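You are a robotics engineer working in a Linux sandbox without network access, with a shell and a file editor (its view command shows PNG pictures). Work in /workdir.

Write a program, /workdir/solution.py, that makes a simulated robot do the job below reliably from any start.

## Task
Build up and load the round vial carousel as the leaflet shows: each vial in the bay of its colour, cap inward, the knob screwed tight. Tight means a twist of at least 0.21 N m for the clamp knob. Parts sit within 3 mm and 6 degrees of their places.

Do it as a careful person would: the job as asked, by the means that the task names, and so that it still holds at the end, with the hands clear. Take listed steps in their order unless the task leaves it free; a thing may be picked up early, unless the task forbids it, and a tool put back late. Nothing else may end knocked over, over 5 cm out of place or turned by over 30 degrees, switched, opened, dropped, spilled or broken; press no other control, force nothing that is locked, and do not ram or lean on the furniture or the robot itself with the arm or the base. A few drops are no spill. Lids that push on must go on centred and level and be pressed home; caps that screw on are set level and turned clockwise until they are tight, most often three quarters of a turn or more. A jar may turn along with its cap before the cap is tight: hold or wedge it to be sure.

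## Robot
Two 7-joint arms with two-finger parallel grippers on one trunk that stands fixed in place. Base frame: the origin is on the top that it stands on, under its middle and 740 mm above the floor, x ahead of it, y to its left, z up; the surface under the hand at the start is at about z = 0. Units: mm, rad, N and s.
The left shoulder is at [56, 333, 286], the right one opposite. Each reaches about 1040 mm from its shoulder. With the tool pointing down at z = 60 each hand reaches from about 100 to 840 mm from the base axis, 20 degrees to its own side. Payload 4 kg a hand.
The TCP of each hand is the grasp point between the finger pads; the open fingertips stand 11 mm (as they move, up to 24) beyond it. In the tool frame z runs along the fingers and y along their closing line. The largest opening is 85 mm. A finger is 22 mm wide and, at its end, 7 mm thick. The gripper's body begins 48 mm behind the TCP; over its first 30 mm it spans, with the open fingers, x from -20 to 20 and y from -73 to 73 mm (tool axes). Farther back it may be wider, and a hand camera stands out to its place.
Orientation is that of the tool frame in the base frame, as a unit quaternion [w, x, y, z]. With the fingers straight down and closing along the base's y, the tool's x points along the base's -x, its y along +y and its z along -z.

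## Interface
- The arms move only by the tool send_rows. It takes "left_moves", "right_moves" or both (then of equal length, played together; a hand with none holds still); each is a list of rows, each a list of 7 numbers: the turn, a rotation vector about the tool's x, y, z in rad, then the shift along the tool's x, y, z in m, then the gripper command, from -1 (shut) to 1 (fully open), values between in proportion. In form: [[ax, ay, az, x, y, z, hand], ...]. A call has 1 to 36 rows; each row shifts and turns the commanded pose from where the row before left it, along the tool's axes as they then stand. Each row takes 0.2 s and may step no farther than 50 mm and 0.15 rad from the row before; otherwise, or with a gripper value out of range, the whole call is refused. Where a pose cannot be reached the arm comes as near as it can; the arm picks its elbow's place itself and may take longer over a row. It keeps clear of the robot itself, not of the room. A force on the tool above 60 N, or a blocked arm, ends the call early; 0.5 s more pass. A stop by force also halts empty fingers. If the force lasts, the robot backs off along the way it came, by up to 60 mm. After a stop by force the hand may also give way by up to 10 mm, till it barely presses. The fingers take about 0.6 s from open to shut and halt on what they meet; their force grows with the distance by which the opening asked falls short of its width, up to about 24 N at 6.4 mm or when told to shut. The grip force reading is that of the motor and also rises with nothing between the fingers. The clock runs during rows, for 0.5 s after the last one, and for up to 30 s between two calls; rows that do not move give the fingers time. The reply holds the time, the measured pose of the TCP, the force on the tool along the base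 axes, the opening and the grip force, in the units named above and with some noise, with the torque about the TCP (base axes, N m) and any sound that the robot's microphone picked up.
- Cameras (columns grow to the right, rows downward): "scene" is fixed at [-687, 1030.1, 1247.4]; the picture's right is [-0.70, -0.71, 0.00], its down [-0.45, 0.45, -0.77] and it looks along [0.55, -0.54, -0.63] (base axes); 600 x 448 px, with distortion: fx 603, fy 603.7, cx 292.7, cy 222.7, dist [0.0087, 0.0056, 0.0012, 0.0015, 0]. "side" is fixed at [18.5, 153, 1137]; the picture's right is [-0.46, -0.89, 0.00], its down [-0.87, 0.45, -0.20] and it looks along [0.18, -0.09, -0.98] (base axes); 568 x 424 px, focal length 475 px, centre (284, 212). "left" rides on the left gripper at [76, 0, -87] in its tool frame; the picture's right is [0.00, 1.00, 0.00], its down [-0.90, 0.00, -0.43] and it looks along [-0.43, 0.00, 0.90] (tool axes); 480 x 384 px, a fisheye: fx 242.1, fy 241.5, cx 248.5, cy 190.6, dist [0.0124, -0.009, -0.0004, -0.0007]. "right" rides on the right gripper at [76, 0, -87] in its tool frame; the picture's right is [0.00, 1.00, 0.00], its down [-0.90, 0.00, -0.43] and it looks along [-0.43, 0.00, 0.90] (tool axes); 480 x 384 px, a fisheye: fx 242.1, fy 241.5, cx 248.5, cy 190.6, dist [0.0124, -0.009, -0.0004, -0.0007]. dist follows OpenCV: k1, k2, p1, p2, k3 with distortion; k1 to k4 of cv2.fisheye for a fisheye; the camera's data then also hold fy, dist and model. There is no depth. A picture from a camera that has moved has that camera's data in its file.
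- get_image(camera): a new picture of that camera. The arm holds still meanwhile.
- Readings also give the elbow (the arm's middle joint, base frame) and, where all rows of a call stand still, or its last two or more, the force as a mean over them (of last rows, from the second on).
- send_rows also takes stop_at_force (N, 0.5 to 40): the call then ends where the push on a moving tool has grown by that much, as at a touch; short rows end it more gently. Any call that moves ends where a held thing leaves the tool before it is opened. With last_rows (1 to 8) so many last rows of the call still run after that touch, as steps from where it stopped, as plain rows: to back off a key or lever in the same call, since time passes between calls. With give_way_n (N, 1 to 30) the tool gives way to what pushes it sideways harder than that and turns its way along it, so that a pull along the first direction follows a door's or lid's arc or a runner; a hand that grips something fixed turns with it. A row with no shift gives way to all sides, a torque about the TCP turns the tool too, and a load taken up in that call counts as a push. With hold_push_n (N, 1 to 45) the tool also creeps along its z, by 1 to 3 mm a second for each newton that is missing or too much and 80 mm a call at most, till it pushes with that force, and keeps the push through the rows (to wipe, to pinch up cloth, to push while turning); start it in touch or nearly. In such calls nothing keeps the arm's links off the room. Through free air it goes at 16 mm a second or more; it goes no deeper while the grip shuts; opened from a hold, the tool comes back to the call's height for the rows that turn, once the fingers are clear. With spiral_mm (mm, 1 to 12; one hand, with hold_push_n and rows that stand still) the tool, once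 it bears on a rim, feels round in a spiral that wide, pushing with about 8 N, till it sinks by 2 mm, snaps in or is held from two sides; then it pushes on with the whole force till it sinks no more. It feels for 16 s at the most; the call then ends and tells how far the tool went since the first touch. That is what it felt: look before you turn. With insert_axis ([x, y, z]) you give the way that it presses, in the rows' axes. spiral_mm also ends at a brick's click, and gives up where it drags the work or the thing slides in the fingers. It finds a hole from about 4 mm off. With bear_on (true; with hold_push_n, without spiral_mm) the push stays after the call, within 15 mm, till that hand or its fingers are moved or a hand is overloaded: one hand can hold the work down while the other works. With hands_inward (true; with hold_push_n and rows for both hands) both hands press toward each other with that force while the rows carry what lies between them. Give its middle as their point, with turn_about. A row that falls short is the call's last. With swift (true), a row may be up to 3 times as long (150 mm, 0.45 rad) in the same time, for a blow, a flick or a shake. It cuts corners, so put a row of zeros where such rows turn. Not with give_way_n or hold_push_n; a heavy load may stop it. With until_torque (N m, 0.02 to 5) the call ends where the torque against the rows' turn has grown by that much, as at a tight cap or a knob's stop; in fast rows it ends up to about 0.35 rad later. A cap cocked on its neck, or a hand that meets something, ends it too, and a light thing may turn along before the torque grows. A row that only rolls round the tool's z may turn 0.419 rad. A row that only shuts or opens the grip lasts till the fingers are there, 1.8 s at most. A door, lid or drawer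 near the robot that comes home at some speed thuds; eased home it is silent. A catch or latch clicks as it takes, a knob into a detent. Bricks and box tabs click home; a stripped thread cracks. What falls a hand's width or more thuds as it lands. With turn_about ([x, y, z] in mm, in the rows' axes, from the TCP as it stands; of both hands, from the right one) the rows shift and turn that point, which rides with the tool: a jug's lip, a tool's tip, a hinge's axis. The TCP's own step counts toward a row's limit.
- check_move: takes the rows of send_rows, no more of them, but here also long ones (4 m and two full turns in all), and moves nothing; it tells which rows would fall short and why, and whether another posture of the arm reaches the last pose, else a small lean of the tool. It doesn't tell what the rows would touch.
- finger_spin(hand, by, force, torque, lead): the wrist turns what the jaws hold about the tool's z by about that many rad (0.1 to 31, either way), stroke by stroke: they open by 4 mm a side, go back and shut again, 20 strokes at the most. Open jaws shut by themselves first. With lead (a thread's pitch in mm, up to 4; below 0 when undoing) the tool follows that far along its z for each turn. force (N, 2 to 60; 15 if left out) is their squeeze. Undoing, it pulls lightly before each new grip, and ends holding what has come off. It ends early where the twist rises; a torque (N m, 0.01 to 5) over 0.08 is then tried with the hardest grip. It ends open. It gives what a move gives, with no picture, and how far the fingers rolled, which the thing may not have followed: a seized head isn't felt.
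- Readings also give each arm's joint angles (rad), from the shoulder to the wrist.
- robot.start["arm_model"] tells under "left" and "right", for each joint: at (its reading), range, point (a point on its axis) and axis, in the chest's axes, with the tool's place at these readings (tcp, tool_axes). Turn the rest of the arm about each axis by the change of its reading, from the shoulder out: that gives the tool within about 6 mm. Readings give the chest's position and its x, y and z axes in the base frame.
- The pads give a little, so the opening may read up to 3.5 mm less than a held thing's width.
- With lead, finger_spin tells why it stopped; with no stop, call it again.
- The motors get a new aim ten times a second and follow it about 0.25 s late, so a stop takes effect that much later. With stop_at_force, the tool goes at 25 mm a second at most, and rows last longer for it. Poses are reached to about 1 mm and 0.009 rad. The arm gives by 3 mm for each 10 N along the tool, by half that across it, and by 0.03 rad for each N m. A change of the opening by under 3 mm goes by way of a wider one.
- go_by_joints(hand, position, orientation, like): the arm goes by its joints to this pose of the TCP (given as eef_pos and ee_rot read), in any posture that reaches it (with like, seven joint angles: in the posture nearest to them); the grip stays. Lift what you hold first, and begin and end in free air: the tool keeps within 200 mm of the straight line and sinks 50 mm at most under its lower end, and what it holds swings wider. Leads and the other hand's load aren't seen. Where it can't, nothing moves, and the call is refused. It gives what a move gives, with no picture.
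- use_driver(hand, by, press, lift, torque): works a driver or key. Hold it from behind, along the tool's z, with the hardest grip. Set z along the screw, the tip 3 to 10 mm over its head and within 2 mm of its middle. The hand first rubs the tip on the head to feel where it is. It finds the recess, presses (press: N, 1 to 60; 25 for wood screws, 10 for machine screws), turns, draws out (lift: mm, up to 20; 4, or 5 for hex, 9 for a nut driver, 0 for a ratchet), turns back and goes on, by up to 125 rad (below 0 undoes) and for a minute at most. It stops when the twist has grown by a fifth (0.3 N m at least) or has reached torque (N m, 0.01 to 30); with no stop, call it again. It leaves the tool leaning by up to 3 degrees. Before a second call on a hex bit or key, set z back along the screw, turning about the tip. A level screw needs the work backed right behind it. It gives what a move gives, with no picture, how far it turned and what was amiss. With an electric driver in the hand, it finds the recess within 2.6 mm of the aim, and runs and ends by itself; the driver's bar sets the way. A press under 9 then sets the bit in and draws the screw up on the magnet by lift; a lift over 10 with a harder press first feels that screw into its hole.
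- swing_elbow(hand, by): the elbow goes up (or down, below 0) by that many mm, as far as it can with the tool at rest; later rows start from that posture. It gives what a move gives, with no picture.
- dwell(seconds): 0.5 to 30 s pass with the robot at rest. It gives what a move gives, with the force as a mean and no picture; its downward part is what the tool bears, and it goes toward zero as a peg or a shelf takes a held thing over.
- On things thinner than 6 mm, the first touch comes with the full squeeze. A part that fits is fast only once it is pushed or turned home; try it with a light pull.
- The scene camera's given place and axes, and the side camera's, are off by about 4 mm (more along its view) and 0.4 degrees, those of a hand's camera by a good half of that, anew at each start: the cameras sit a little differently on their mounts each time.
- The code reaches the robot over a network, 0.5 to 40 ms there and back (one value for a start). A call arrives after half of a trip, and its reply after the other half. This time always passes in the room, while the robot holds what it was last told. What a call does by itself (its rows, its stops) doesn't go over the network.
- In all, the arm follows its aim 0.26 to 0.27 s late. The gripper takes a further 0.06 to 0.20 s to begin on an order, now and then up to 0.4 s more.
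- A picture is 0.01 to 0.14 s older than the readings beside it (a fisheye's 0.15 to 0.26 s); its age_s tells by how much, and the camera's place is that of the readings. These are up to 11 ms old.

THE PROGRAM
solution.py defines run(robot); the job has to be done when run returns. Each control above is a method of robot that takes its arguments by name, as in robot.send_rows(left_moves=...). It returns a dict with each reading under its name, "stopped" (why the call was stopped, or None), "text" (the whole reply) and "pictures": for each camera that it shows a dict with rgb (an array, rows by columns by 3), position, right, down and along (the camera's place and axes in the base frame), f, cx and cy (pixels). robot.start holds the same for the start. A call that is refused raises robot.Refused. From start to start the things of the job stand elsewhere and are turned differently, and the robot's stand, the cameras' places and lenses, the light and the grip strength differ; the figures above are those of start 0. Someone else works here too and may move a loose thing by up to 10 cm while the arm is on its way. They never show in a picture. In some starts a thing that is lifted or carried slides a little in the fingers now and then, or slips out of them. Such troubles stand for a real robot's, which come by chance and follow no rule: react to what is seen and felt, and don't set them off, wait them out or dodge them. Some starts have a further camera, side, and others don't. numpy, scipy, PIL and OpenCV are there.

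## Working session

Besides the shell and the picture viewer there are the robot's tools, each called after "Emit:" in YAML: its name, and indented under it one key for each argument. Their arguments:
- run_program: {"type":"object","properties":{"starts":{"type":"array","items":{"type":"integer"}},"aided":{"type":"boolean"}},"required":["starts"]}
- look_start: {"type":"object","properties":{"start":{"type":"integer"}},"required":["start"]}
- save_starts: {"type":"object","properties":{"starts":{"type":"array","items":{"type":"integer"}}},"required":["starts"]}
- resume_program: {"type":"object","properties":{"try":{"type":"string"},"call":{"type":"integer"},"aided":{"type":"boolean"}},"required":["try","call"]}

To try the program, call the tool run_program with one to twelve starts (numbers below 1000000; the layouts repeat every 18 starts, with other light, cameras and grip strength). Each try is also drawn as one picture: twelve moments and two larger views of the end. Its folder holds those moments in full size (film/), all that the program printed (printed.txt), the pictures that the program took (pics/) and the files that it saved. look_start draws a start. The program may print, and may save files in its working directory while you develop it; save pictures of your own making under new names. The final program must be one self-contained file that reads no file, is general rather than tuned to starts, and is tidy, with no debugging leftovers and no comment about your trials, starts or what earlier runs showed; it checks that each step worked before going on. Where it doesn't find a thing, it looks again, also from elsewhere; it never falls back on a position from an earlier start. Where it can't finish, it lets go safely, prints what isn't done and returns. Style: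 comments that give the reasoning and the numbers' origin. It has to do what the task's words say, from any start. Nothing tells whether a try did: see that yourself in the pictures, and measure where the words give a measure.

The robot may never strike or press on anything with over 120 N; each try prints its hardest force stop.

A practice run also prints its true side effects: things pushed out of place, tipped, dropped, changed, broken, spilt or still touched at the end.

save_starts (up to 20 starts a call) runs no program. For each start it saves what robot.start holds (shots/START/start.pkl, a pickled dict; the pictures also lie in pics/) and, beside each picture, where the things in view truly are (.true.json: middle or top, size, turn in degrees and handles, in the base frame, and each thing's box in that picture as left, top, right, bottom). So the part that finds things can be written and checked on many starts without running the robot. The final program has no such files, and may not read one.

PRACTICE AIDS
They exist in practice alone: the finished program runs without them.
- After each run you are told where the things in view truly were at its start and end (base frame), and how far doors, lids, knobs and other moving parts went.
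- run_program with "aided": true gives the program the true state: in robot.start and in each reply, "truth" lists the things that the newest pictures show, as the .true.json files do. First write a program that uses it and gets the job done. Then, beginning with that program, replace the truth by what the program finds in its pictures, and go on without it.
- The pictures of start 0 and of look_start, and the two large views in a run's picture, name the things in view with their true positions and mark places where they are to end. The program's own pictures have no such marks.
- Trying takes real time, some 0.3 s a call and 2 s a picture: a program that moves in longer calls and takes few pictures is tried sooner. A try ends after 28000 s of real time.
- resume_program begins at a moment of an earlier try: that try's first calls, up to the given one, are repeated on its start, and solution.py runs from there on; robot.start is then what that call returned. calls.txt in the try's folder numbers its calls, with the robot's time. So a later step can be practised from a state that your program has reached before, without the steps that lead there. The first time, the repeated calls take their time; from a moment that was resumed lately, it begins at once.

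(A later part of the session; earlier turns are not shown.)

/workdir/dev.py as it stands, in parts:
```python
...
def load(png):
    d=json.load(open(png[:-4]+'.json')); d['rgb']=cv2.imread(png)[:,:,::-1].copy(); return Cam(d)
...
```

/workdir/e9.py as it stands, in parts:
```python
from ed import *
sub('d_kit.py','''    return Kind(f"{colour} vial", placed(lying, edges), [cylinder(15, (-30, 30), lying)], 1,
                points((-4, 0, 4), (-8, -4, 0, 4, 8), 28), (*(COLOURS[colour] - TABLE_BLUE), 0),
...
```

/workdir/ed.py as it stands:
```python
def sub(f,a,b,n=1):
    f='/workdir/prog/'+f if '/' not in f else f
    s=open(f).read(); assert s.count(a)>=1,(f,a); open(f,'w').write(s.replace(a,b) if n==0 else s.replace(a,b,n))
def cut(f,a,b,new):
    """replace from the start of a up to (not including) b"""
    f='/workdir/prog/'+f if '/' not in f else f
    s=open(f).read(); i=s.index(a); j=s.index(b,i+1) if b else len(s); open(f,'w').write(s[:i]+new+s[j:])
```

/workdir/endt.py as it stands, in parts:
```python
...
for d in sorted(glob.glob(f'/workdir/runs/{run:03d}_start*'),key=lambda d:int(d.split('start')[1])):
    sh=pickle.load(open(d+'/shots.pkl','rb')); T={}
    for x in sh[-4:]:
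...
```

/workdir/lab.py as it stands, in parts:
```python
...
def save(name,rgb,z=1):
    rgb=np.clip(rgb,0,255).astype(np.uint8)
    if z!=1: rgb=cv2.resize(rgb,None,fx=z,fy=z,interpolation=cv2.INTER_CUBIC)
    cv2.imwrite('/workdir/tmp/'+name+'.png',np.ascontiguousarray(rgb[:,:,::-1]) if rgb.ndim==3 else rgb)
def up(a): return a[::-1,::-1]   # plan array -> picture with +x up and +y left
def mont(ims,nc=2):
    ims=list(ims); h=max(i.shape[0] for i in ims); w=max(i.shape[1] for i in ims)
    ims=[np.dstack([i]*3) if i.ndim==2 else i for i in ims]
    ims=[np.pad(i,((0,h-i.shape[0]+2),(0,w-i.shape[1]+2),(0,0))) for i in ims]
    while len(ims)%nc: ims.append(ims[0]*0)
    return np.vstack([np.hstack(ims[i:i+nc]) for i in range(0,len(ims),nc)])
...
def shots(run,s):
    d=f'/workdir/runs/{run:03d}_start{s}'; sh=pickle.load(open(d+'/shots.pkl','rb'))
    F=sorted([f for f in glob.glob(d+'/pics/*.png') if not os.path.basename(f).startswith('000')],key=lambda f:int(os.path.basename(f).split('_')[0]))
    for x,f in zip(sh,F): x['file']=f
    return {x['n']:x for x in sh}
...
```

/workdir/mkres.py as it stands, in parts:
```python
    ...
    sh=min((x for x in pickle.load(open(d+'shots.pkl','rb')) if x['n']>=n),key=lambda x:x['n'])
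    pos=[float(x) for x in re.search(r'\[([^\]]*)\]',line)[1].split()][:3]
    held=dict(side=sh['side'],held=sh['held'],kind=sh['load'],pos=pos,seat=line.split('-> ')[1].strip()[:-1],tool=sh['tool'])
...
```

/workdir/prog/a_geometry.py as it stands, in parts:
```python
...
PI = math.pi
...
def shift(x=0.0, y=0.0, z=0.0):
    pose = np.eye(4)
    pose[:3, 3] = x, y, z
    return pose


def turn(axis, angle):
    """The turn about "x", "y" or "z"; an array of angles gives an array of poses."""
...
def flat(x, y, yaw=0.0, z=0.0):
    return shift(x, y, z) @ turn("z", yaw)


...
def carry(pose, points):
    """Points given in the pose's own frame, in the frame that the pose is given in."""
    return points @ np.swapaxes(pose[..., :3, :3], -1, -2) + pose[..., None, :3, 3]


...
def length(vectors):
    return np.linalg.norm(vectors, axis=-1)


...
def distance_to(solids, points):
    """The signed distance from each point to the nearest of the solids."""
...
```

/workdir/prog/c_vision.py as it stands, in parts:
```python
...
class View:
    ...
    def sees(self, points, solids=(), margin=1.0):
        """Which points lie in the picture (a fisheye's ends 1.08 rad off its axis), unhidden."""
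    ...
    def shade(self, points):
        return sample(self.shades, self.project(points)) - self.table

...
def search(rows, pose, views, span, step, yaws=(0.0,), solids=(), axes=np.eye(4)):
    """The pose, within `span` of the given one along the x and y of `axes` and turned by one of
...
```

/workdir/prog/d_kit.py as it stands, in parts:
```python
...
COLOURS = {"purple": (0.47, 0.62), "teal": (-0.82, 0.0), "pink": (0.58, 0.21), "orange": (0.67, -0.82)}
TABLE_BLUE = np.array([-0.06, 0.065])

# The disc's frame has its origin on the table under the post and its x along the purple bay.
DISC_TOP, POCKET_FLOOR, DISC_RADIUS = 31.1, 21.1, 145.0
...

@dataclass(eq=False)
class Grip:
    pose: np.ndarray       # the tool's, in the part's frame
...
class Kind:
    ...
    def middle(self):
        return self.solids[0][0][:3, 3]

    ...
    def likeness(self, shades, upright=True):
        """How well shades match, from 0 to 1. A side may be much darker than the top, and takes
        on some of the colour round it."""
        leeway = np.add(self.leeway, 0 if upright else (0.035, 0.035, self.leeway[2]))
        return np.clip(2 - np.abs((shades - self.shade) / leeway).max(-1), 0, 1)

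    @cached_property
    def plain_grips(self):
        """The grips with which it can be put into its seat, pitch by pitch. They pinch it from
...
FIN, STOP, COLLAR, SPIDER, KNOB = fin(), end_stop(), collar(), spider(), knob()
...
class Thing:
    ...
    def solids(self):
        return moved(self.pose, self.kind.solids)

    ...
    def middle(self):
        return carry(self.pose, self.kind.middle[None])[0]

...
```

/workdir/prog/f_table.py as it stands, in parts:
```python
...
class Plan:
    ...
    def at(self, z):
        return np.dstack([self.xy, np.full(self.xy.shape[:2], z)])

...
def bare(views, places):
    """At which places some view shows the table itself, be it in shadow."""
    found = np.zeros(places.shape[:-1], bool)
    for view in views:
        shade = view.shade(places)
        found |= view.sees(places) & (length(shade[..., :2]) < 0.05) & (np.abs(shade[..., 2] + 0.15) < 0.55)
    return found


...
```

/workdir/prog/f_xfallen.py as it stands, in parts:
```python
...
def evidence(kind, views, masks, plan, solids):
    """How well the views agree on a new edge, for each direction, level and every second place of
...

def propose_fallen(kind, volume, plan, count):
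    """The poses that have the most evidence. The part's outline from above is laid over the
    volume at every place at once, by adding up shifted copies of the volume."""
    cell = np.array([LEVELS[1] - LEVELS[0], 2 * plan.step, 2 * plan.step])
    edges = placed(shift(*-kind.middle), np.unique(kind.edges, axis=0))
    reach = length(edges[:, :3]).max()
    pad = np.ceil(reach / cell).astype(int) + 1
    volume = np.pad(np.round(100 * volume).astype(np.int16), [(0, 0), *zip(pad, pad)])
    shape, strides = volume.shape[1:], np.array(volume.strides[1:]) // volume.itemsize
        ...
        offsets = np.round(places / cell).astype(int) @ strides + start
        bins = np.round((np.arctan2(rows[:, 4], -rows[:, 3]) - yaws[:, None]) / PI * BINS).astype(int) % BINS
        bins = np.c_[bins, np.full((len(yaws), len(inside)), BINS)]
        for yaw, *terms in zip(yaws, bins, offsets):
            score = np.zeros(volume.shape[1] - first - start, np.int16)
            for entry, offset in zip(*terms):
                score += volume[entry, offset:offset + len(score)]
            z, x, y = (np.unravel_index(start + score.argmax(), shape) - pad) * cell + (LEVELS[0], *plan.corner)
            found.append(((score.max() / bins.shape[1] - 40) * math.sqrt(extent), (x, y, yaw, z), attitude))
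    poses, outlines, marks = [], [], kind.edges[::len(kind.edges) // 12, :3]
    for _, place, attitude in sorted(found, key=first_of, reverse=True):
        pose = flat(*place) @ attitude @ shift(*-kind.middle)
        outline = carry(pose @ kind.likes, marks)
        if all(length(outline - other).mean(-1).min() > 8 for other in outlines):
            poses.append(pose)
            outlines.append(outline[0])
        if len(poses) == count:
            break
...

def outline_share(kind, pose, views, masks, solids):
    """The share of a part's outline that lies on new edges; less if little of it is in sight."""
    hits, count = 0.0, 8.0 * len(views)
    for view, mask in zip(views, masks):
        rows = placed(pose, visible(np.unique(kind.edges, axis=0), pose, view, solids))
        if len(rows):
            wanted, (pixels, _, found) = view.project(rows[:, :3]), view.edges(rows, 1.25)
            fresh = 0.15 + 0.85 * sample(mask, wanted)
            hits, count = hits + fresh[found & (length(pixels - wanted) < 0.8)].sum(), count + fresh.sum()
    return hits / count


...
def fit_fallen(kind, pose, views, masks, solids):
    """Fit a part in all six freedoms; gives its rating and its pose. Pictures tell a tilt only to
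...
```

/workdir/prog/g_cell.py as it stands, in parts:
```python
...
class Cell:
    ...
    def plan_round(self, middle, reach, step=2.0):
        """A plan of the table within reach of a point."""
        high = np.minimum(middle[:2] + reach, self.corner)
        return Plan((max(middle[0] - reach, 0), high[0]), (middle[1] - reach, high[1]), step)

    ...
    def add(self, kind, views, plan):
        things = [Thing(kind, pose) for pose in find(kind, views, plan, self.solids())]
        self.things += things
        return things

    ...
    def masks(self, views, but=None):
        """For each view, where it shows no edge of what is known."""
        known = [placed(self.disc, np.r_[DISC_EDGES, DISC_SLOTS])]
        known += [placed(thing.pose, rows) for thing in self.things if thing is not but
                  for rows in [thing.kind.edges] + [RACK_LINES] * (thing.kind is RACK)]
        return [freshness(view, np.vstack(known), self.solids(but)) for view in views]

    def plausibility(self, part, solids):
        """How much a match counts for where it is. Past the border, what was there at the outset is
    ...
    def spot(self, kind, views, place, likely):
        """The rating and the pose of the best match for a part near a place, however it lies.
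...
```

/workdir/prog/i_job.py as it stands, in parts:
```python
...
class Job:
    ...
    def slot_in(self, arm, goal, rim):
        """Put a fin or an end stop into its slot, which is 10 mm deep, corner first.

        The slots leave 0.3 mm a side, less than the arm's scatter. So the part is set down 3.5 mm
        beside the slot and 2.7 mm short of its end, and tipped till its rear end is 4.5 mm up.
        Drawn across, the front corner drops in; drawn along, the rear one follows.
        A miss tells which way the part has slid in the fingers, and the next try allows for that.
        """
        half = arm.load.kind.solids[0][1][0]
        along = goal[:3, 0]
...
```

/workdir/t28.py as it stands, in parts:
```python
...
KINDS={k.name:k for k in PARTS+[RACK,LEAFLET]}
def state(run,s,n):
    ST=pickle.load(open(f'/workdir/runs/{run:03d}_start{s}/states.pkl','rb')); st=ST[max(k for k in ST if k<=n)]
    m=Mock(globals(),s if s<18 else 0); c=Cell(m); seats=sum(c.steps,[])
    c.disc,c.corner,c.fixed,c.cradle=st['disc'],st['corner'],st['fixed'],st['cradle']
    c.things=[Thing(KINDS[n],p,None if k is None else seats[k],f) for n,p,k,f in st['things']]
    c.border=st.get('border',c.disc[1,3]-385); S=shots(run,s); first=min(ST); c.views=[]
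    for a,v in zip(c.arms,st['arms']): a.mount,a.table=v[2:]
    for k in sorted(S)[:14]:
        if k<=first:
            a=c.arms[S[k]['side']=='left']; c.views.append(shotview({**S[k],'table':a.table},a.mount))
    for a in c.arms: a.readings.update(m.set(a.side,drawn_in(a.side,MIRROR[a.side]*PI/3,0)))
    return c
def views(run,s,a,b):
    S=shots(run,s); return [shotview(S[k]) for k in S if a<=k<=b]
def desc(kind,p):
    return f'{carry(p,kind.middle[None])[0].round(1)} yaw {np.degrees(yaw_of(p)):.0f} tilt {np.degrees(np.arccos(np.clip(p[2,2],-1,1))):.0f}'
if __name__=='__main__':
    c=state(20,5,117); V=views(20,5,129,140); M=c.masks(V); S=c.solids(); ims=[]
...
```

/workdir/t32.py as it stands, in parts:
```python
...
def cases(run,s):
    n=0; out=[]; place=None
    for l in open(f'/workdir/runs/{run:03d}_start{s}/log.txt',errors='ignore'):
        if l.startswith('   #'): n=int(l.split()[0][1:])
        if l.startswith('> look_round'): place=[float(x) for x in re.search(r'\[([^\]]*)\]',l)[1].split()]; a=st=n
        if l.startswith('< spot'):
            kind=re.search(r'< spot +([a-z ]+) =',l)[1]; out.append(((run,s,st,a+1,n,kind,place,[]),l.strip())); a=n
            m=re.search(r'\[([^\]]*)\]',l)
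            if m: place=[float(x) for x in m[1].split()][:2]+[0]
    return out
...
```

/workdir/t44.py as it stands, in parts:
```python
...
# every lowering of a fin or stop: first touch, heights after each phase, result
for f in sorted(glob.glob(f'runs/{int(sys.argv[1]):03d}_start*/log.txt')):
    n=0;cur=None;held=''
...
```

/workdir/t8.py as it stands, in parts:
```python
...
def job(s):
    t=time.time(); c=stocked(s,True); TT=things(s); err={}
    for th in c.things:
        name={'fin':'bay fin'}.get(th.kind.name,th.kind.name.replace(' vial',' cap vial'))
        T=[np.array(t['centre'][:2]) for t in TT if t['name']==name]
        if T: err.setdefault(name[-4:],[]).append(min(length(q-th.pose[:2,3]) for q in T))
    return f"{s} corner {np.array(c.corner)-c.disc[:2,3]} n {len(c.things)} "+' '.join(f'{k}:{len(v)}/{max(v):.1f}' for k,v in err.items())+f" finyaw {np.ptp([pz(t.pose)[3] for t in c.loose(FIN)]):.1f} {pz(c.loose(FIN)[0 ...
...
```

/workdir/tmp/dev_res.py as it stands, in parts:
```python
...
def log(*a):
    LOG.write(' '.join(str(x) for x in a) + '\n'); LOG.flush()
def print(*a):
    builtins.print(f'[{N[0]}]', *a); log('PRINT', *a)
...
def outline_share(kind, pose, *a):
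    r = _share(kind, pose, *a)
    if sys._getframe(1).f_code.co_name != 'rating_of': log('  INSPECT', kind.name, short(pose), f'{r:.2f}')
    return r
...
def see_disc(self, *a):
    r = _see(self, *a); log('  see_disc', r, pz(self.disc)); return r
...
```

View /workdir/tmp/a.png

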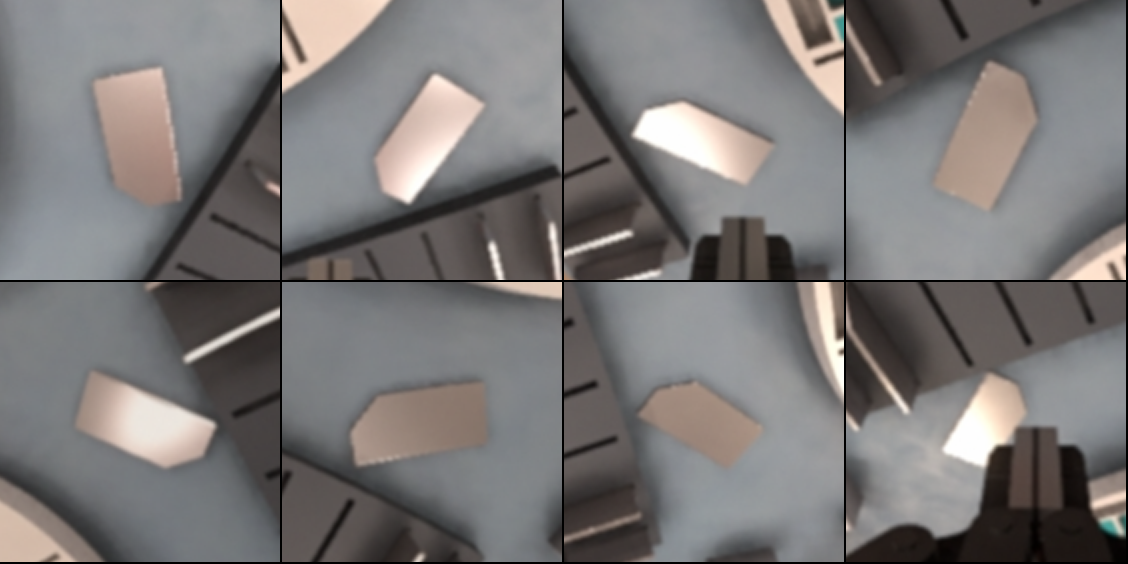

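```bash
cd /workdir && export OMP_NUM_THREADS=1 OPENBLAS_NUM_THREADS=1; cat > t45.py <<'EOF'
from t28 import *
c=state(27,1051,241); V=views(27,1051,243,252); M=c.masks(V); S=c.solids()
for sgn in (1,-1):
  for a in (0,PI):
    pose=flat(285,370,np.radians(-142)+a,1.5)@turn('x',sgn*PI/2)@shift(z=-17)
    r,p=fit_fallen(FIN,pose,V,M,S); print(round(r,2),desc(FIN,p), outline_share(FIN,p,V,M,S), c.plausibility(Thing(FIN,p),S))
plan=c.plan_round(np.array([320.3,331.3,0]),130,1.5)
vol=evidence(FIN,V,M,plan,S); print(vol.shape)
for p in propose_fallen(FIN,vol,plan,14): print(desc(FIN,p))
save('a',mont([up(vol[:12,0].max(0))*255,up(vol[12,0])*255,up(vol[:12,1].max(0))*255],3),4)
EOF
python3 t45.py
```

```text
0.57 [286.2 370.7   1.1] yaw -142 tilt 94 0.57254905 1.0
0.61 [286.3 370.6   1.5] yaw 39 tilt 90 0.54811716 1.0
0.74 [286.1 370.7   1.2] yaw -142 tilt 86 0.73652697 1.0
0.6 [286.1 370.7   1.5] yaw 38 tilt 90 0.53333336 1.0
(13, 17, 87, 87)
[361.3 309.3  21. ] yaw 180 tilt 150
[349.3 309.3  21. ] yaw 174 tilt 150
[340.3 306.3  15. ] yaw 174 tilt 165
[241.3 270.3   9. ] yaw 45 tilt 150
[247.3 273.3   9. ] yaw -135 tilt 165
[355.3 303.3  39. ] yaw -0 tilt 15
[340.3 309.3  15. ] yaw -6 tilt 150
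[346.3 312.3  21. ] yaw 0 tilt 150
[256.3 276.3   9. ] yaw 39 tilt 165
[268.3 291.3   9. ] yaw 32 tilt 150
[349.3 300.3  33. ] yaw 180 tilt 30
[256.3 285.3  15. ] yaw -141 tilt 150
[241.3 261.3   9. ] yaw 51 tilt 165
[328.3 297.3  33. ] yaw -167 tilt 30
```

View /workdir/tmp/a.png

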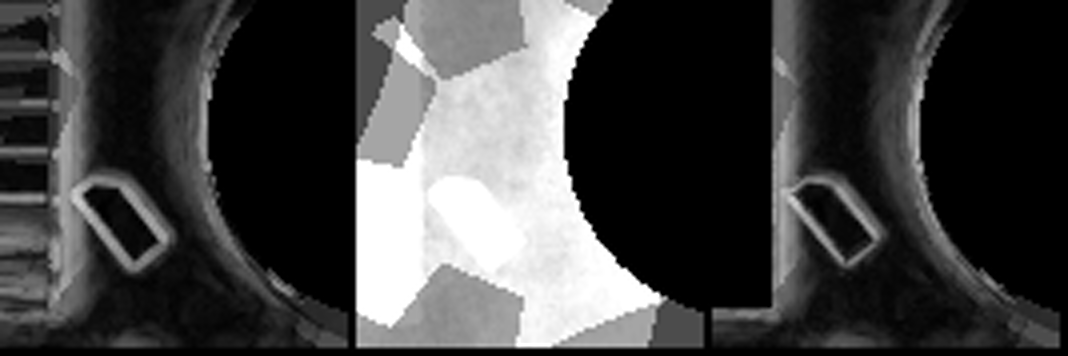

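```bash
cd /workdir && export OMP_NUM_THREADS=1 OPENBLAS_NUM_THREADS=1; cat > t46.py <<'EOF'
from t28 import *
import inspect
c=state(27,1051,241); V=views(27,1051,243,252); M=c.masks(V); S=c.solids()
plan=c.plan_round(np.array([320.3,331.3,0]),130,1.5)
vol=evidence(FIN,V,M,plan,S)
src=open('prog/f_xfallen.py').read(); i=src.index('def propose_fallen'); j=src.index('def outline_share')
exec(src[i:j].replace("    poses, outlines, marks","    return found\n    poses, outlines, marks").replace("(x, y, yaw, z), attitude)","(x, y, yaw, z), attitude, score.max()/bins.shape[1], extent, len(rows))"))
F=sorted(propose_fallen(FIN,vol,plan,14),key=first_of,reverse=True)
for k,f in enumerate(F):
    if k<3 or (length(np.array(f[1][:2])-(286,371))<8 and k<3000): print(k,round(f[0]),np.array(f[1]),f[2][2,:3],f[3:])
print(len(F))
EOF
python3 t46.py | head -20
```

```text
0 198 [361.3  309.3    1.57  21.  ] [-0.    0.5  -0.87] (np.float64(71.35897435897436), 40, 29)
1 197 [361.3  306.3    1.57  15.  ] [-0.    0.26 -0.97] (np.float64(71.92307692307692), 38, 29)
2 194 [349.3  309.3    1.46  21.  ] [-0.    0.5  -0.87] (np.float64(70.64102564102564), 40, 29)
135 151 [286.3  372.3    5.39   3.  ] [ 0. -1.  0.] (np.float64(65.10204081632654), 36, 39)
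167 147 [286.3  369.3    5.39   3.  ] [ 0.   -0.97 -0.26] (np.float64(64.44444444444444), 36, 35)
172 146 [286.3  369.3    5.39   3.  ] [ 0.   -0.97  0.26] (np.float64(64.34782608695652), 36, 36)
241 139 [286.3  369.3    5.39   3.  ] [-0.    0.97 -0.26] (np.float64(63.24444444444445), 36, 35)
254 138 [286.3  369.3    5.39   3.  ] [-0.    0.87 -0.5 ] (np.float64(60.37777777777778), 46, 35)
338 131 [280.3  375.3    5.39  15.  ] [-0.    0.5   0.87] (np.float64(60.95), 39, 30)
425 126 [280.3  375.3    5.39  15.  ] [ 0.   -0.5   0.87] (np.float64(60.225), 39, 30)
437 126 [286.3  372.3    2.24   3.  ] [ 0. -1.  0.] (np.float64(60.93877551020408), 36, 39)
567 118 [286.3 369.3   5.5   3. ] [ 0.   -0.97  0.26] (np.float64(59.73913043478261), 36, 36)
591 117 [286.3 369.3   5.5   3. ] [ 0. -1.  0.] (np.float64(59.51020408163265), 36, 39)
611 116 [283.3 375.3   5.5  15. ] [-0.    0.5   0.87] (np.float64(58.575), 39, 30)
629 115 [286.3  372.3    2.24   3.  ] [-0.    0.97 -0.26] (np.float64(59.17777777777778), 36, 35)
630 115 [286.3  369.3    2.24   3.  ] [ 0.   -0.97  0.26] (np.float64(59.15217391304348), 36, 36)
637 115 [286.3 369.3   5.5   3. ] [-0.    0.97 -0.26] (np.float64(59.111111111111114), 36, 35)
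661 113 [286.3  369.3    5.27   3.  ] [ 0. -1.  0.] (np.float64(58.816326530612244), 36, 39)
717 109 [286.3  372.3    5.27   3.  ] [-0.    0.97 -0.26] (np.float64(58.22222222222222), 36, 35)
771 107 [286.3  372.3    2.36   3.  ] [-0.    0.97  0.26] (np.float64(57.869565217391305), 36, 36)
```

```bash
cd /workdir && export OMP_NUM_THREADS=1 OPENBLAS_NUM_THREADS=1; cat > bench.py <<'EOF'
# benchmark of the search for fallen parts, over all recorded searches
from t28 import *
import re
from multiprocessing import Pool
TN={'fin':'bay fin','end stop':'end stop'}
def cases(run,s):
    n=0; out=[]; place=None; d=f'/workdir/runs/{run:03d}_start{s}'
    if not os.path.exists(d+'/states.pkl'): return []
    ST=pickle.load(open(d+'/states.pkl','rb')); S=pickle.load(open(d+'/shots.pkl','rb')); ep=0; first=True
    for l in open(d+'/log.txt',errors='ignore'):
        if l.startswith('   #'): n=int(l.split()[0][1:])
        if l.startswith('STATE'): ep=n
        if l.startswith('> look_round'): place=[float(x) for x in re.search(r'\[([^\]]*)\]',l)[1].split()]; a=st=n; first=True
        if l.startswith('< spot'):
            kind=re.search(r'< spot +([a-z ]+) =',l)[1]
            if n>a: span=(a+1,n)
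            out.append(dict(run=run,s=s,st=st,span=span,kind=kind,place=place,ep=ep,close=not first,was=l.strip()[7:-7])); a=n; first=False
            m=re.search(r'= \([\d.]+ \[([^\]]*)\]',l)
            if m: place=[float(x) for x in m[1].split()][:2]+[0]
    for c in out:
        last=max(o['span'][1] for o in out if o['ep']==c['ep']); a=min(o['span'][0] for o in out if o['ep']==c['ep'])
        name=TN.get(c['kind'],c['kind'].replace(' vial',' cap vial')); k=KINDS[c['kind']]
        known=[carry(p,k.middle[None])[0] for nm,p,_,_ in ST[max(x for x in ST if x<=c['st'])]['things'] if nm==c['kind']]
        T={}
        for x in S:
            if a<=x['n']<=last and x['truth']:
                for t in (x['truth']['things'] if isinstance(x['truth'],dict) else x['truth']):
                    if t['name']==name and all(length(np.array(t['centre'])-q)>6 for q in known): T[tuple(np.round(np.array(t['centre'])/4))]=t
        c['truth']=[(t['centre'],t['yaw'],t.get('tilt')) for t in T.values()]
    return out
def everything():
    return [c for d in sorted(glob.glob('/workdir/runs/0[2-9]*_start*')) for c in cases(int(d.split('/')[-1][:3]),int(d.split('start')[1]))]
def one(x):
    c=state(x['run'],x['s'],x['st']); V=views(x['run'],x['s'],*x['span'])
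    if length(np.array(x['place'])-c.disc[:3,3])<220: c.see_disc(V)
    kind=KINDS[x['kind']]; t=time.time()
    r,p=c.spot(kind,V,np.array(x['place'],float),[]); m=Thing(kind,p).middle
    near=[t for t in x['truth'] if np.abs(np.array(t[0][:2])-x['place'][:2]).max()<115]
    err=min([length(np.array(t[0])-m) for t in x['truth']],default=-1)
    tag='HIT ' if 0<=err<7 else 'MISS' if near else 'none' if x['truth'] else '?   '
    return tag,r,f"{x['run']}/{x['s']} #{x['span'][0]} {kind.name} {len(V)}v{'c'*x['close']} {r:.2f} {desc(kind,p)} err {err:.0f} cpu {time.time()-t:.0f} {near[0] if near and tag=='MISS' else ''} was {x['was'].split('= (')[1][:4]}"
if __name__=='__main__':
    C=everything(); mode=sys.argv[1]
    def isnear(x): return any(np.abs(np.array(t[0][:2])-x['place'][:2]).max()<115 for t in x['truth'])
    if mode=='list':
        seen=set()
        for x in C:
            key=(x['run'],x['s'],x['ep'],x['kind'])
            if key not in seen: seen.add(key); G=[o for o in C if (o['run'],o['s'],o['ep'],o['kind'])==key]; print(key,len(G),sum(map(isnear,G)),x['truth'])
        sys.exit()
    C=[x for x in C if {'near':isnear(x),'far':x['truth'] and not isnear(x),'other':not x['truth']}[mode]][::int(os.environ.get('STEP',1))]
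    for tag,r,line in Pool(2).imap(one,C):
        if mode!='far' or r>float(os.environ.get('MIN',0.35)): print(tag,line,flush=True)
    print(len(C),'cases')
EOF
python3 bench.py list
```

```text
(20, 12, 434, 'end stop') 2 2 [([184.0, 451.0, 17.0], -177.0, 0)]
(20, 3, 442, 'end stop') 2 2 [([74.0, 83.0, 6.0], -76.0, 90)]
(20, 3, 728, 'knob') 2 0 []
(20, 3, 753, 'knob') 2 0 []
(20, 3, 846, 'knob') 2 0 []
(20, 3, 986, 'knob') 2 0 []
(20, 5, 103, 'fin') 2 2 [([451.0, 316.0, 31.0], -119.0, 0)]
(20, 5, 140, 'fin') 15 1 [([649.0, 191.0, 5.0], 8.0, 90)]
(20, 5, 335, 'fin') 2 0 [([649.0, 191.0, 5.0], 8.0, 90)]
(20, 5, 371, 'fin') 2 0 [([649.0, 191.0, 5.0], 8.0, 90)]
(20, 5, 406, 'fin') 2 0 [([649.0, 191.0, 5.0], 8.0, 90)]
(20, 5, 440, 'fin') 2 0 [([649.0, 191.0, 5.0], 8.0, 90)]
(20, 5, 475, 'fin') 2 0 [([649.0, 191.0, 5.0], 8.0, 90)]
(20, 5, 509, 'fin') 2 0 [([649.0, 191.0, 5.0], 8.0, 90)]
(20, 5, 543, 'fin') 2 0 [([649.0, 191.0, 5.0], 8.0, 90)]
(20, 5, 577, 'fin') 2 0 [([649.0, 191.0, 5.0], 8.0, 90)]
(20, 5, 611, 'fin') 2 0 [([649.0, 191.0, 5.0], 8.0, 90)]
(20, 5, 646, 'fin') 2 0 [([649.0, 191.0, 5.0], 8.0, 90)]
(21, 14, 47, 'fin') 2 2 [([369.0, 357.0, 22.0], -90.0, 0)]
(21, 14, 171, 'fin') 21 7 [([451.0, 30.0, 38.0], 0.0, 4)]
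(21, 14, 551, 'fin') 2 2 [([236.0, 356.0, 22.0], -90.0, 7)]
(21, 17, 563, 'collar') 2 0 []
(21, 22, 131, 'fin') 4 4 [([451.0, 96.0, 38.0], 0.0, 5)]
(21, 22, 691, 'spider') 2 0 []
(21, 6, 244, 'fin') 2 2 [([304.0, 353.0, 22.0], -91.0, 0)]
(21, 6, 762, 'knob') 2 0 []
(21, 7, 45, 'fin') 2 2 [([404.0, 456.0, 22.0], -90.0, 0)]
(21, 7, 763, 'spider') 2 0 []
(21, 8, 293, 'fin') 2 2 [([252.0, 95.0, 38.0], -179.0, 5)]
(21, 8, 640, 'collar') 2 0 []
(26, 1004, 287, 'fin') 20 14 [([270.0, 259.0, 2.0], -36.0, 90)]
(26, 1004, 543, 'fin') 18 12 [([270.0, 259.0, 2.0], -36.0, 90)]
(26, 1029, 183, 'fin') 15 3 [([377.0, 296.0, 2.0], 176.0, 90)]
(26, 1029, 468, 'fin') 19 7 [([233.0, 406.0, 22.0], -90.0, 0), ([267.0, 406.0, 22.0], -90.0, 0), ([173.0, -41.0, 2.0], 1.0, 90), ([377.0, 296.0, 2.0], 176.0, 90)]
(26, 1029, 749, 'fin') 2 2 [([248.0, 329.0, 17.0], -124.0, 0), ([173.0, -41.0, 2.0], 1.0, 90), ([377.0, 296.0, 2.0], 176.0, 90)]
(26, 1029, 789, 'fin') 33 18 [([173.0, -41.0, 2.0], 1.0, 90), ([377.0, 296.0, 2.0], 176.0, 90)]
(26, 1046, 346, 'end stop') 2 2 [([544.0, 451.0, 17.0], -159.0, 0)]
(26, 1051, 245, 'fin') 2 2 [([356.0, 428.0, 31.0], -124.0, 0), ([192.0, 35.0, 2.0], -1.0, 90)]
(26, 1051, 324, 'fin') 16 5 [([233.0, 456.0, 22.0], -90.0, 0), ([267.0, 456.0, 22.0], -90.0, 0), ([301.0, 456.0, 22.0], -90.0, 0), ([192.0, 35.0, 2.0], -1.0, 90)]
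(26, 1051, 849, 'end stop') 2 2 [([154.0, -3.0, 17.0], 90.0, 0)]
(26, 1057, 292, 'fin') 2 2 [([224.0, 337.0, 16.0], -87.0, 90), ([448.0, 97.0, 43.0], 0.0, 9)]
(26, 1057, 332, 'fin') 2 2 [([224.0, 366.0, 16.0], -86.0, 90), ([448.0, 97.0, 43.0], 0.0, 9)]
(26, 1057, 376, 'fin') 2 2 [([224.0, 395.0, 16.0], -86.0, 90), ([448.0, 97.0, 43.0], 0.0, 9)]
(27, 1051, 226, 'fin') 18 4 [([285.0, 370.0, 2.0], -142.0, 90)]
```

```bash
cd /workdir && export OMP_NUM_THREADS=1 OPENBLAS_NUM_THREADS=1; cat > t47.py <<'EOF'
from bench import *
C=everything()
rows=[]
for x in C:
    for t in x['truth']:
        if np.abs(np.array(t[0][:2])-x['place'][:2]).max()<115 and (x['run'],x['s'])!=(20,5) or x['st']<141 and (x['run'],x['s'])==(20,5):
            V=views(x['run'],x['s'],*x['span']); m=np.array(t[0],float)
            P=m+np.array([(a,b,0) for a in (-2,0,2) for b in (-2,0,2)])
            sh=[np.median(v.shade(P),0) for v in V if v.sees(P).all()]
            rows.append((x['run'],x['s'],x['span'][0],x['kind'],t,sh))
seen={}
for r in rows:
    k=(r[0],r[1],str(r[4][0])); seen[k]=seen.get(k,0)+1
    if seen[k]<=2: print(r[:5],' '.join(f'({s[0]:.2f} {s[1]:.2f} {s[2]:.1f})' for s in r[5]))
# the table's own spread
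import random
for run,s in ((26,1004),(26,1029),(26,1051),(26,1057),(21,14),(20,3),(20,12)):
    x=[x for x in C if (x['run'],x['s'])==(run,s)][0]; c=state(run,s,x['st']); V=views(run,s,*x['span'])
    P=c.plan_round(np.array(x['place']),130,3.).at(0).reshape(-1,3); S=c.solids(); P=P[distance_to([q for q in S if q[1].max()<1000],P)>4]
    sh=np.vstack([v.shade(P[None])[0][v.sees(P,[q for q in S if q[1].max()<1000],3)] for v in V])
    print(run,s,len(sh),'tint',np.percentile(length(sh[:,:2]),[50,75,90,95]),'warm',np.percentile(sh[:,0]-sh[:,1],[5,50,75,90,95]),'bright',np.percentile(sh[:,2],[2,10,50,90,98]))
EOF
python3 t47.py
```

```text
(20, 12, 446, 'end stop', ([184.0, 451.0, 17.0], -177.0, 0)) (0.12 -0.08 0.1) (0.12 -0.07 0.2) (0.12 -0.06 -0.1) (0.12 -0.07 0.1)
(20, 12, 458, 'end stop', ([184.0, 451.0, 17.0], -177.0, 0)) (0.12 -0.07 0.3) (0.11 -0.07 0.2) (0.12 -0.06 -0.2) (0.12 -0.08 0.2)
(20, 3, 457, 'end stop', ([74.0, 83.0, 6.0], -76.0, 90)) (0.12 -0.07 0.0) (0.12 -0.07 0.0) (0.12 -0.07 0.1) (0.12 -0.07 0.0)
(20, 3, 469, 'end stop', ([74.0, 83.0, 6.0], -76.0, 90)) (0.12 -0.07 0.0) (0.12 -0.07 0.1) (0.12 -0.07 0.1) (0.12 -0.07 0.1)
(20, 5, 117, 'fin', ([451.0, 316.0, 31.0], -119.0, 0)) (0.12 -0.05 -0.4) (0.08 -0.03 -0.6) (0.09 -0.04 -0.7) (0.14 -0.10 0.0)
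(20, 5, 129, 'fin', ([451.0, 316.0, 31.0], -119.0, 0)) (0.12 -0.05 -0.3) (0.10 -0.04 -0.7) (0.09 -0.05 -0.7) (0.14 -0.10 0.1)
(21, 14, 61, 'fin', ([369.0, 357.0, 22.0], -90.0, 0)) (0.12 -0.08 -0.5) (0.12 -0.08 -0.8) (0.15 -0.05 -1.2) (0.15 -0.06 -0.9)
(21, 14, 73, 'fin', ([369.0, 357.0, 22.0], -90.0, 0)) (0.12 -0.08 -0.6) (0.13 -0.08 -0.7) (0.12 -0.07 -1.0) (0.13 -0.08 -0.8)
(21, 14, 234, 'fin', ([451.0, 30.0, 38.0], 0.0, 4)) (0.17 -0.10 0.1) (0.17 -0.12 -0.3) (0.16 -0.12 0.1) (0.21 0.03 -0.4)
(21, 14, 246, 'fin', ([451.0, 30.0, 38.0], 0.0, 4)) (0.16 -0.11 -0.1) (0.17 -0.12 -0.2) (0.16 -0.11 -0.1) (0.21 0.03 -0.3)
(21, 14, 566, 'fin', ([236.0, 356.0, 22.0], -90.0, 7)) (0.16 -0.07 -0.5) (0.14 -0.07 0.1) (0.18 -0.04 -1.2) (0.06 -0.06 0.6)
(21, 14, 581, 'fin', ([236.0, 356.0, 22.0], -90.0, 7)) (0.15 -0.07 -0.5) (0.15 -0.06 -0.9) (0.20 -0.04 -1.1) (0.16 -0.07 -0.8)
(21, 22, 175, 'fin', ([451.0, 96.0, 38.0], 0.0, 5)) (0.16 -0.08 0.1) (0.24 0.04 -0.5) (0.17 -0.10 0.1) (0.17 -0.10 -0.1)
(21, 22, 187, 'fin', ([451.0, 96.0, 38.0], 0.0, 5)) (0.16 -0.09 0.1) (0.21 -0.00 -0.4) (0.16 -0.10 -0.0) (0.16 -0.10 0.0)
(21, 22, 199, 'fin', ([451.0, 31.0, 38.0], 0.0, 4)) (0.17 -0.12 -0.2) (0.17 -0.11 -0.1) (0.17 -0.12 -0.2) (0.22 0.03 -0.3)
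(21, 22, 211, 'fin', ([451.0, 31.0, 38.0], 0.0, 4)) (0.17 -0.11 -0.2) (0.17 -0.11 -0.3) (0.17 -0.12 -0.2) (0.21 0.01 -0.2)
(21, 6, 258, 'fin', ([304.0, 353.0, 22.0], -91.0, 0)) (0.13 -0.08 -0.1) (0.14 -0.07 -0.8) (0.15 -0.06 -1.0) (0.15 -0.07 -0.8)
(21, 6, 273, 'fin', ([304.0, 353.0, 22.0], -91.0, 0)) (0.13 -0.08 -0.2) (0.14 -0.07 -1.0) (0.14 -0.06 -1.0) (0.14 -0.07 -0.8)
(21, 7, 59, 'fin', ([404.0, 456.0, 22.0], -90.0, 0)) (0.11 -0.04 -0.8) (0.13 -0.07 -0.6) (0.13 -0.05 -1.1) (0.15 -0.09 -0.9)
(21, 7, 71, 'fin', ([404.0, 456.0, 22.0], -90.0, 0)) (0.11 -0.03 -0.8) (0.13 -0.07 -0.8) (0.12 -0.05 -1.0) (0.14 -0.08 -0.8)
(21, 8, 337, 'fin', ([252.0, 95.0, 38.0], -179.0, 5)) (0.26 -0.08 -0.2) (0.39 -0.02 -0.4) (0.31 -0.06 -0.2) (0.17 -0.11 -0.2)
(21, 8, 352, 'fin', ([252.0, 95.0, 38.0], -179.0, 5)) (0.24 -0.09 -0.1) (0.37 -0.03 -0.3) (0.30 -0.06 -0.1) (0.17 -0.11 -0.1)
(26, 1004, 302, 'fin', ([270.0, 259.0, 2.0], -36.0, 90)) (0.14 -0.08 0.4) (0.17 -0.09 0.1) (0.16 -0.10 0.2) (0.15 -0.10 0.1)
(26, 1004, 316, 'fin', ([270.0, 259.0, 2.0], -36.0, 90)) (0.13 -0.08 0.6) (0.14 -0.09 0.3) (0.16 -0.10 0.1)
(26, 1029, 198, 'fin', ([377.0, 296.0, 2.0], 176.0, 90)) (0.16 -0.11 0.2) (0.17 -0.10 0.1) (0.15 -0.11 0.3) (0.17 -0.13 0.3)
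(26, 1029, 210, 'fin', ([377.0, 296.0, 2.0], 176.0, 90)) (0.15 -0.09 -0.2) (0.17 -0.08 -0.0) (0.14 -0.09 0.4) (0.17 -0.12 0.1)
(26, 1029, 477, 'fin', ([267.0, 406.0, 22.0], -90.0, 0)) (0.09 -0.11 0.2) (0.15 -0.04 -0.8) (0.14 -0.05 -0.9) (0.14 -0.05 -0.9)
(26, 1029, 491, 'fin', ([173.0, -41.0, 2.0], 1.0, 90)) (0.17 -0.12 0.1) (0.10 -0.12 0.6) (0.17 -0.12 0.0) (0.14 -0.11 0.0)
(26, 1029, 503, 'fin', ([173.0, -41.0, 2.0], 1.0, 90)) (0.04 -0.11 0.7) (0.17 -0.11 0.1)
(26, 1029, 764, 'fin', ([248.0, 329.0, 17.0], -124.0, 0)) (0.11 -0.06 -0.3) (0.06 -0.02 -0.5) (0.06 -0.02 -0.5) (0.10 -0.06 -0.4)
(26, 1029, 778, 'fin', ([248.0, 329.0, 17.0], -124.0, 0)) (0.11 -0.07 0.1) (0.06 -0.02 -0.6) (0.05 -0.02 -0.6) (0.04 -0.01 -0.1)
(26, 1046, 360, 'end stop', ([544.0, 451.0, 17.0], -159.0, 0)) (0.11 -0.07 0.2) (0.11 -0.07 0.2) (0.10 -0.06 0.1) (0.10 -0.06 0.0)
(26, 1046, 372, 'end stop', ([544.0, 451.0, 17.0], -159.0, 0)) (0.11 -0.07 0.3) (0.11 -0.07 0.3) (0.11 -0.07 0.0) (0.11 -0.06 0.1)
(26, 1051, 260, 'fin', ([356.0, 428.0, 31.0], -124.0, 0)) (0.11 -0.05 -0.6) (0.12 -0.07 -0.7) (0.11 -0.06 -0.8) (0.14 -0.08 -0.3)
(26, 1051, 272, 'fin', ([356.0, 428.0, 31.0], -124.0, 0)) (0.11 -0.05 -0.6) (0.13 -0.09 -0.6) (0.12 -0.06 -0.7) (0.13 -0.08 -0.1)
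(26, 1051, 329, 'fin', ([267.0, 456.0, 22.0], -90.0, 0)) (0.06 -0.05 0.4) (0.14 -0.07 -0.9) (0.13 -0.06 -1.1)
(26, 1051, 329, 'fin', ([301.0, 456.0, 22.0], -90.0, 0)) (0.13 -0.07 -0.7) (0.16 -0.07 -0.9) (0.15 -0.06 -1.0) (0.14 -0.06 -1.1)
(26, 1051, 341, 'fin', ([192.0, 35.0, 2.0], -1.0, 90)) (0.15 -0.08 0.3) (0.14 -0.09 0.2) (0.15 -0.11 0.0) (0.15 -0.12 -0.0)
(26, 1051, 353, 'fin', ([192.0, 35.0, 2.0], -1.0, 90)) (0.02 -0.02 0.6) (0.12 -0.07 0.5) (0.07 -0.08 0.6) (0.16 -0.12 0.1)
(26, 1051, 858, 'end stop', ([154.0, -3.0, 17.0], 90.0, 0)) (0.11 -0.07 0.2) (0.11 -0.08 -0.1) (0.11 -0.08 0.3) (0.09 -0.05 -0.0)
(26, 1051, 870, 'end stop', ([154.0, -3.0, 17.0], 90.0, 0)) (0.11 -0.08 0.3) (0.11 -0.08 0.1) (0.11 -0.08 0.2) (0.10 -0.05 0.1)
(26, 1057, 307, 'fin', ([224.0, 337.0, 16.0], -87.0, 90)) (0.15 -0.08 0.3) (0.11 -0.13 0.6) (0.11 -0.13 0.6) (0.15 -0.12 0.3)
(26, 1057, 321, 'fin', ([224.0, 337.0, 16.0], -87.0, 90)) (0.14 -0.08 0.1) (0.13 -0.09 0.5) (0.15 -0.11 0.3) (0.15 -0.12 0.2)
(26, 1057, 350, 'fin', ([224.0, 366.0, 16.0], -86.0, 90)) (0.14 -0.08 0.4) (0.12 -0.09 0.4) (0.11 -0.13 0.6) (0.16 -0.10 0.0)
(26, 1057, 365, 'fin', ([224.0, 366.0, 16.0], -86.0, 90)) (0.14 -0.08 0.2) (0.13 -0.09 0.5) (0.16 -0.10 0.1) (0.15 -0.12 0.1)
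(26, 1057, 393, 'fin', ([224.0, 395.0, 16.0], -86.0, 90)) (0.14 -0.08 0.4) (0.12 -0.09 0.4) (0.11 -0.13 0.6) (0.15 -0.10 0.0)
(26, 1057, 408, 'fin', ([224.0, 395.0, 16.0], -86.0, 90)) (0.14 -0.08 0.1) (0.12 -0.09 0.5) (0.16 -0.10 0.1) (0.15 -0.12 0.2)
(27, 1051, 241, 'fin', ([285.0, 370.0, 2.0], -142.0, 90)) (0.19 -0.10 0.1) (0.13 -0.07 0.4) (0.04 -0.08 0.6) (0.15 -0.11 0.1)
(27, 1051, 253, 'fin', ([285.0, 370.0, 2.0], -142.0, 90)) (0.15 -0.09 0.2) (0.02 -0.02 0.6) (0.15 -0.10 0.1)
26 1004 11375 tint [0.01 0.02 0.07 0.17] warm [-0.03  0.    0.02  0.09  0.24] bright [-0.43 -0.21 -0.02  0.16  0.31]
26 1029 9175 tint [0.01 0.02 0.15 0.19] warm [-0.03 -0.    0.02  0.21  0.26] bright [-0.41 -0.22  0.02  0.18  0.37]
26 1051 12278 tint [0.01 0.02 0.03 0.16] warm [-0.03 -0.01  0.01  0.03  0.23] bright [-0.67 -0.33 -0.08  0.06  0.09]
26 1057 15089 tint [0.01 0.02 0.03 0.04] warm [-0.03 -0.    0.01  0.04  0.05] bright [-0.38 -0.15  0.06  0.2   0.25]
21 14 9010 tint [0.02 0.02 0.21 0.35] warm [-0.03 -0.01  0.01  0.29  0.49] bright [-0.82 -0.26  0.05  0.16  0.24]
20 3 19824 tint [0.01 0.02 0.03 0.05] warm [-0.02  0.    0.02  0.04  0.07] bright [-0.44 -0.25 -0.04  0.03  0.07]
20 12 14078 tint [0.01 0.02 0.07 0.13] warm [-0.02  0.01  0.02  0.09  0.18] bright [-0.59 -0.23  0.01  0.15  0.24]
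```

```bash
cd /workdir && export OMP_NUM_THREADS=1 OPENBLAS_NUM_THREADS=1; cat > e11.py <<'EOF'
from ed import *
sub('d_kit.py','''        """How well shades match, from 0 to 1. A side may be much darker than the top, and takes
        on some of the colour round it."""
        leeway = np.add(self.leeway, 0 if upright else (0.035, 0.035, self.leeway[2]))
        return np.clip(2 - np.abs((shades - self.shade) / leeway).max(-1), 0, 1)
''','''        """How well shades match, from 0 to 1. A side may be much darker than the top, and takes
        on some of the colour round it; but it is never just like the table."""
        if upright:
            return alike(shades, self.shade, self.leeway)
        leeway = np.add(self.leeway, (0.035, 0.035, self.leeway[2]))
        return alike(shades, self.shade, leeway) * (1 - alike(shades, 0, TABLE_LEEWAY))
''')
sub('d_kit.py','''TABLE_BLUE = np.array([-0.06, 0.065])
''','''TABLE_BLUE = np.array([-0.06, 0.065])
TABLE_LEEWAY = (0.03, 0.03, 0.33)  # how much the bare table's shade varies in one camera's pictures
''')
sub('d_kit.py','''@dataclass(eq=False)
class Grip:''','''def alike(shades, shade, leeway):
    """1 for shades within the leeway of a shade, falling to 0 at twice the leeway."""
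    return np.clip(2 - np.abs((shades - shade) / leeway).max(-1), 0, 1)


@dataclass(eq=False)
class Grip:''')
EOF
python3 e11.py
cat > t48.py <<'EOF'
from bench import *
import bench, lab, t28
def sel():
    out=[];seen={}
    for x in everything():
        near=[t for t in x['truth'] if np.abs(np.array(t[0][:2])-x['place'][:2]).max()<105 and t[0][2]!=38 and t[0][0]<640 and not (t[0][2]==22 and t[2]==0)]
        if near:
            k=(x['run'],x['s'],str(near[0][0])); seen[k]=seen.get(k,0)+1
            if seen[k]<=(4 if near[0][0][2]==2 else 2): out.append({**x,'near':near})
    return out
def rank(x):
    c=state(x['run'],x['s'],x['st']); V=views(x['run'],x['s'],*x['span']); kind=KINDS[x['kind']]
    if length(np.array(x['place'])-c.disc[:3,3])<220: c.see_disc(V)
    plan=c.plan_round(np.array(x['place'],float),130,1.5); t=time.time()
    P=propose_fallen(kind,evidence(kind,V,c.masks(V),plan,c.solids()),plan,30)
    def good(p):
        return any(length(Thing(kind,p).middle-t[0])<9 and abs(np.degrees(np.arccos(min(1,abs(p[2,2]))))-min(t[2],180-t[2]))<35 for t in x['near'])
    r=next((k for k,p in enumerate(P) if good(p)),99)
    return r,f"{x['run']}/{x['s']} #{x['span'][0]} {len(V)}v {x['near'][0]} rank {r} cpu {time.time()-t:.0f}"+(' top '+desc(kind,P[0]) if r else '')
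if __name__=='__main__':
    R=[]
    for r,l in Pool(2).imap(rank,sel()):
        R.append(r)
        if r>0: print(l,flush=True)
    print(R)
EOF
time python3 t48.py
```

```text
21/14 #566 4v ([236.0, 356.0, 22.0], -90.0, 7) rank 99 cpu 5 top [276.5 353.4  15. ] yaw -90 tilt 150
21/14 #581 4v ([236.0, 356.0, 22.0], -90.0, 7) rank 7 cpu 5 top [277.1 354.6  15. ] yaw -90 tilt 150
26/1004 #302 4v ([270.0, 259.0, 2.0], -36.0, 90) rank 99 cpu 6 top [230.5 355.2  27. ] yaw -90 tilt 30
26/1004 #316 4v ([270.0, 259.0, 2.0], -36.0, 90) rank 99 cpu 5 top [231.8 353.9  33. ] yaw 90 tilt 15
26/1004 #328 4v ([270.0, 259.0, 2.0], -36.0, 90) rank 99 cpu 5 top [229.5 356.7  27. ] yaw -90 tilt 30
26/1004 #340 4v ([270.0, 259.0, 2.0], -36.0, 90) rank 99 cpu 5 top [237.3 356.6  21. ] yaw 90 tilt 15
26/1029 #198 4v ([377.0, 296.0, 2.0], 176.0, 90) rank 99 cpu 6 top [359.  255.7  15. ] yaw 180 tilt 165
26/1029 #210 4v ([377.0, 296.0, 2.0], 176.0, 90) rank 99 cpu 6 top [386.7 212.5  45. ] yaw -90 tilt 30
26/1029 #491 4v ([173.0, -41.0, 2.0], 1.0, 90) rank 2 cpu 6 top [ 253.8 -148.3   21. ] yaw -13 tilt 15
26/1029 #503 4v ([173.0, -41.0, 2.0], 1.0, 90) rank 99 cpu 6 top [ 293.7 -155.6   21. ] yaw -13 tilt 15
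26/1029 #568 4v ([377.0, 296.0, 2.0], 176.0, 90) rank 99 cpu 6 top [358.8 256.7  15. ] yaw 180 tilt 165
26/1029 #640 4v ([173.0, -41.0, 2.0], 1.0, 90) rank 5 cpu 6 top [264.8   2.7  33. ] yaw 141 tilt 15
26/1029 #764 4v ([248.0, 329.0, 17.0], -124.0, 0) rank 5 cpu 6 top [315.  215.5  45. ] yaw -90 tilt 30
26/1029 #778 4v ([248.0, 329.0, 17.0], -124.0, 0) rank 22 cpu 6 top [271.  403.8  33. ] yaw 90 tilt 15
26/1029 #920 4v ([377.0, 296.0, 2.0], 176.0, 90) rank 99 cpu 6 top [358.6 256.8  21. ] yaw 180 tilt 150
26/1051 #272 4v ([356.0, 428.0, 31.0], -124.0, 0) rank 6 cpu 6 top [307.4 454.3  15. ] yaw 90 tilt 150
26/1051 #341 4v ([192.0, 35.0, 2.0], -1.0, 90) rank 6 cpu 6 top [235.3 -43.8  21. ] yaw -174 tilt 15
26/1051 #353 4v ([192.0, 35.0, 2.0], -1.0, 90) rank 4 cpu 6 top [251.   64.9  33. ] yaw 129 tilt 15
26/1051 #494 4v ([192.0, 35.0, 2.0], -1.0, 90) rank 99 cpu 6 top [206.9 -45.8  27. ] yaw 6 tilt 15
26/1051 #506 4v ([192.0, 35.0, 2.0], -1.0, 90) rank 1 cpu 6 top [195.   25.7  15. ] yaw 180 tilt 30
26/1057 #393 4v ([224.0, 395.0, 16.0], -86.0, 90) rank 13 cpu 5 top [262.3 361.3  33. ] yaw -90 tilt 15
26/1057 #408 4v ([224.0, 395.0, 16.0], -86.0, 90) rank 16 cpu 4 top [208.8 359.1  27. ] yaw -90 tilt 30
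27/1051 #241 4v ([285.0, 370.0, 2.0], -142.0, 90) rank 99 cpu 6 top [361.3 306.3  15. ] yaw 180 tilt 165
27/1051 #265 4v ([285.0, 370.0, 2.0], -142.0, 90) rank 99 cpu 5 top [363.7 458.   27. ] yaw -90 tilt 30
27/1051 #298 4v ([285.0, 370.0, 2.0], -142.0, 90) rank 99 cpu 5 top [277.5 451.1  15. ] yaw -90 tilt 150
[0, 0, 0, 0, 0, 0, 99, 7, 99, 99, 99, 99, 99, 99, 2, 99, 99, 5, 5, 22, 99, 0, 0, 0, 6, 6, 4, 99, 1, 0, 0, 0, 0, 0, 0, 13, 16, 99, 99, 99]
real	1m48.847s
user	3m23.586s
sys	0m3.767s
```

```bash
cd /workdir && export OMP_NUM_THREADS=1 OPENBLAS_NUM_THREADS=1; cat > t49.py <<'EOF'
from t48 import *
ims=[]
for key in ((26,1004,302),(26,1029,198),(26,1051,494),(26,1057,393)):
    x=[x for x in sel() if (x['run'],x['s'],x['span'][0])==key][0]
    c=state(x['run'],x['s'],x['st']); V=views(x['run'],x['s'],*x['span']); c.see_disc(V); M=c.masks(V)
    for v,m in list(zip(V,M))[:3]:
        im=v.image.copy(); im[...,1]=np.where(m<0.5,255,im[...,1]); ims.append(im)
save('a',mont(ims,3))
EOF
python3 t49.py
```

```text
(no output)
```

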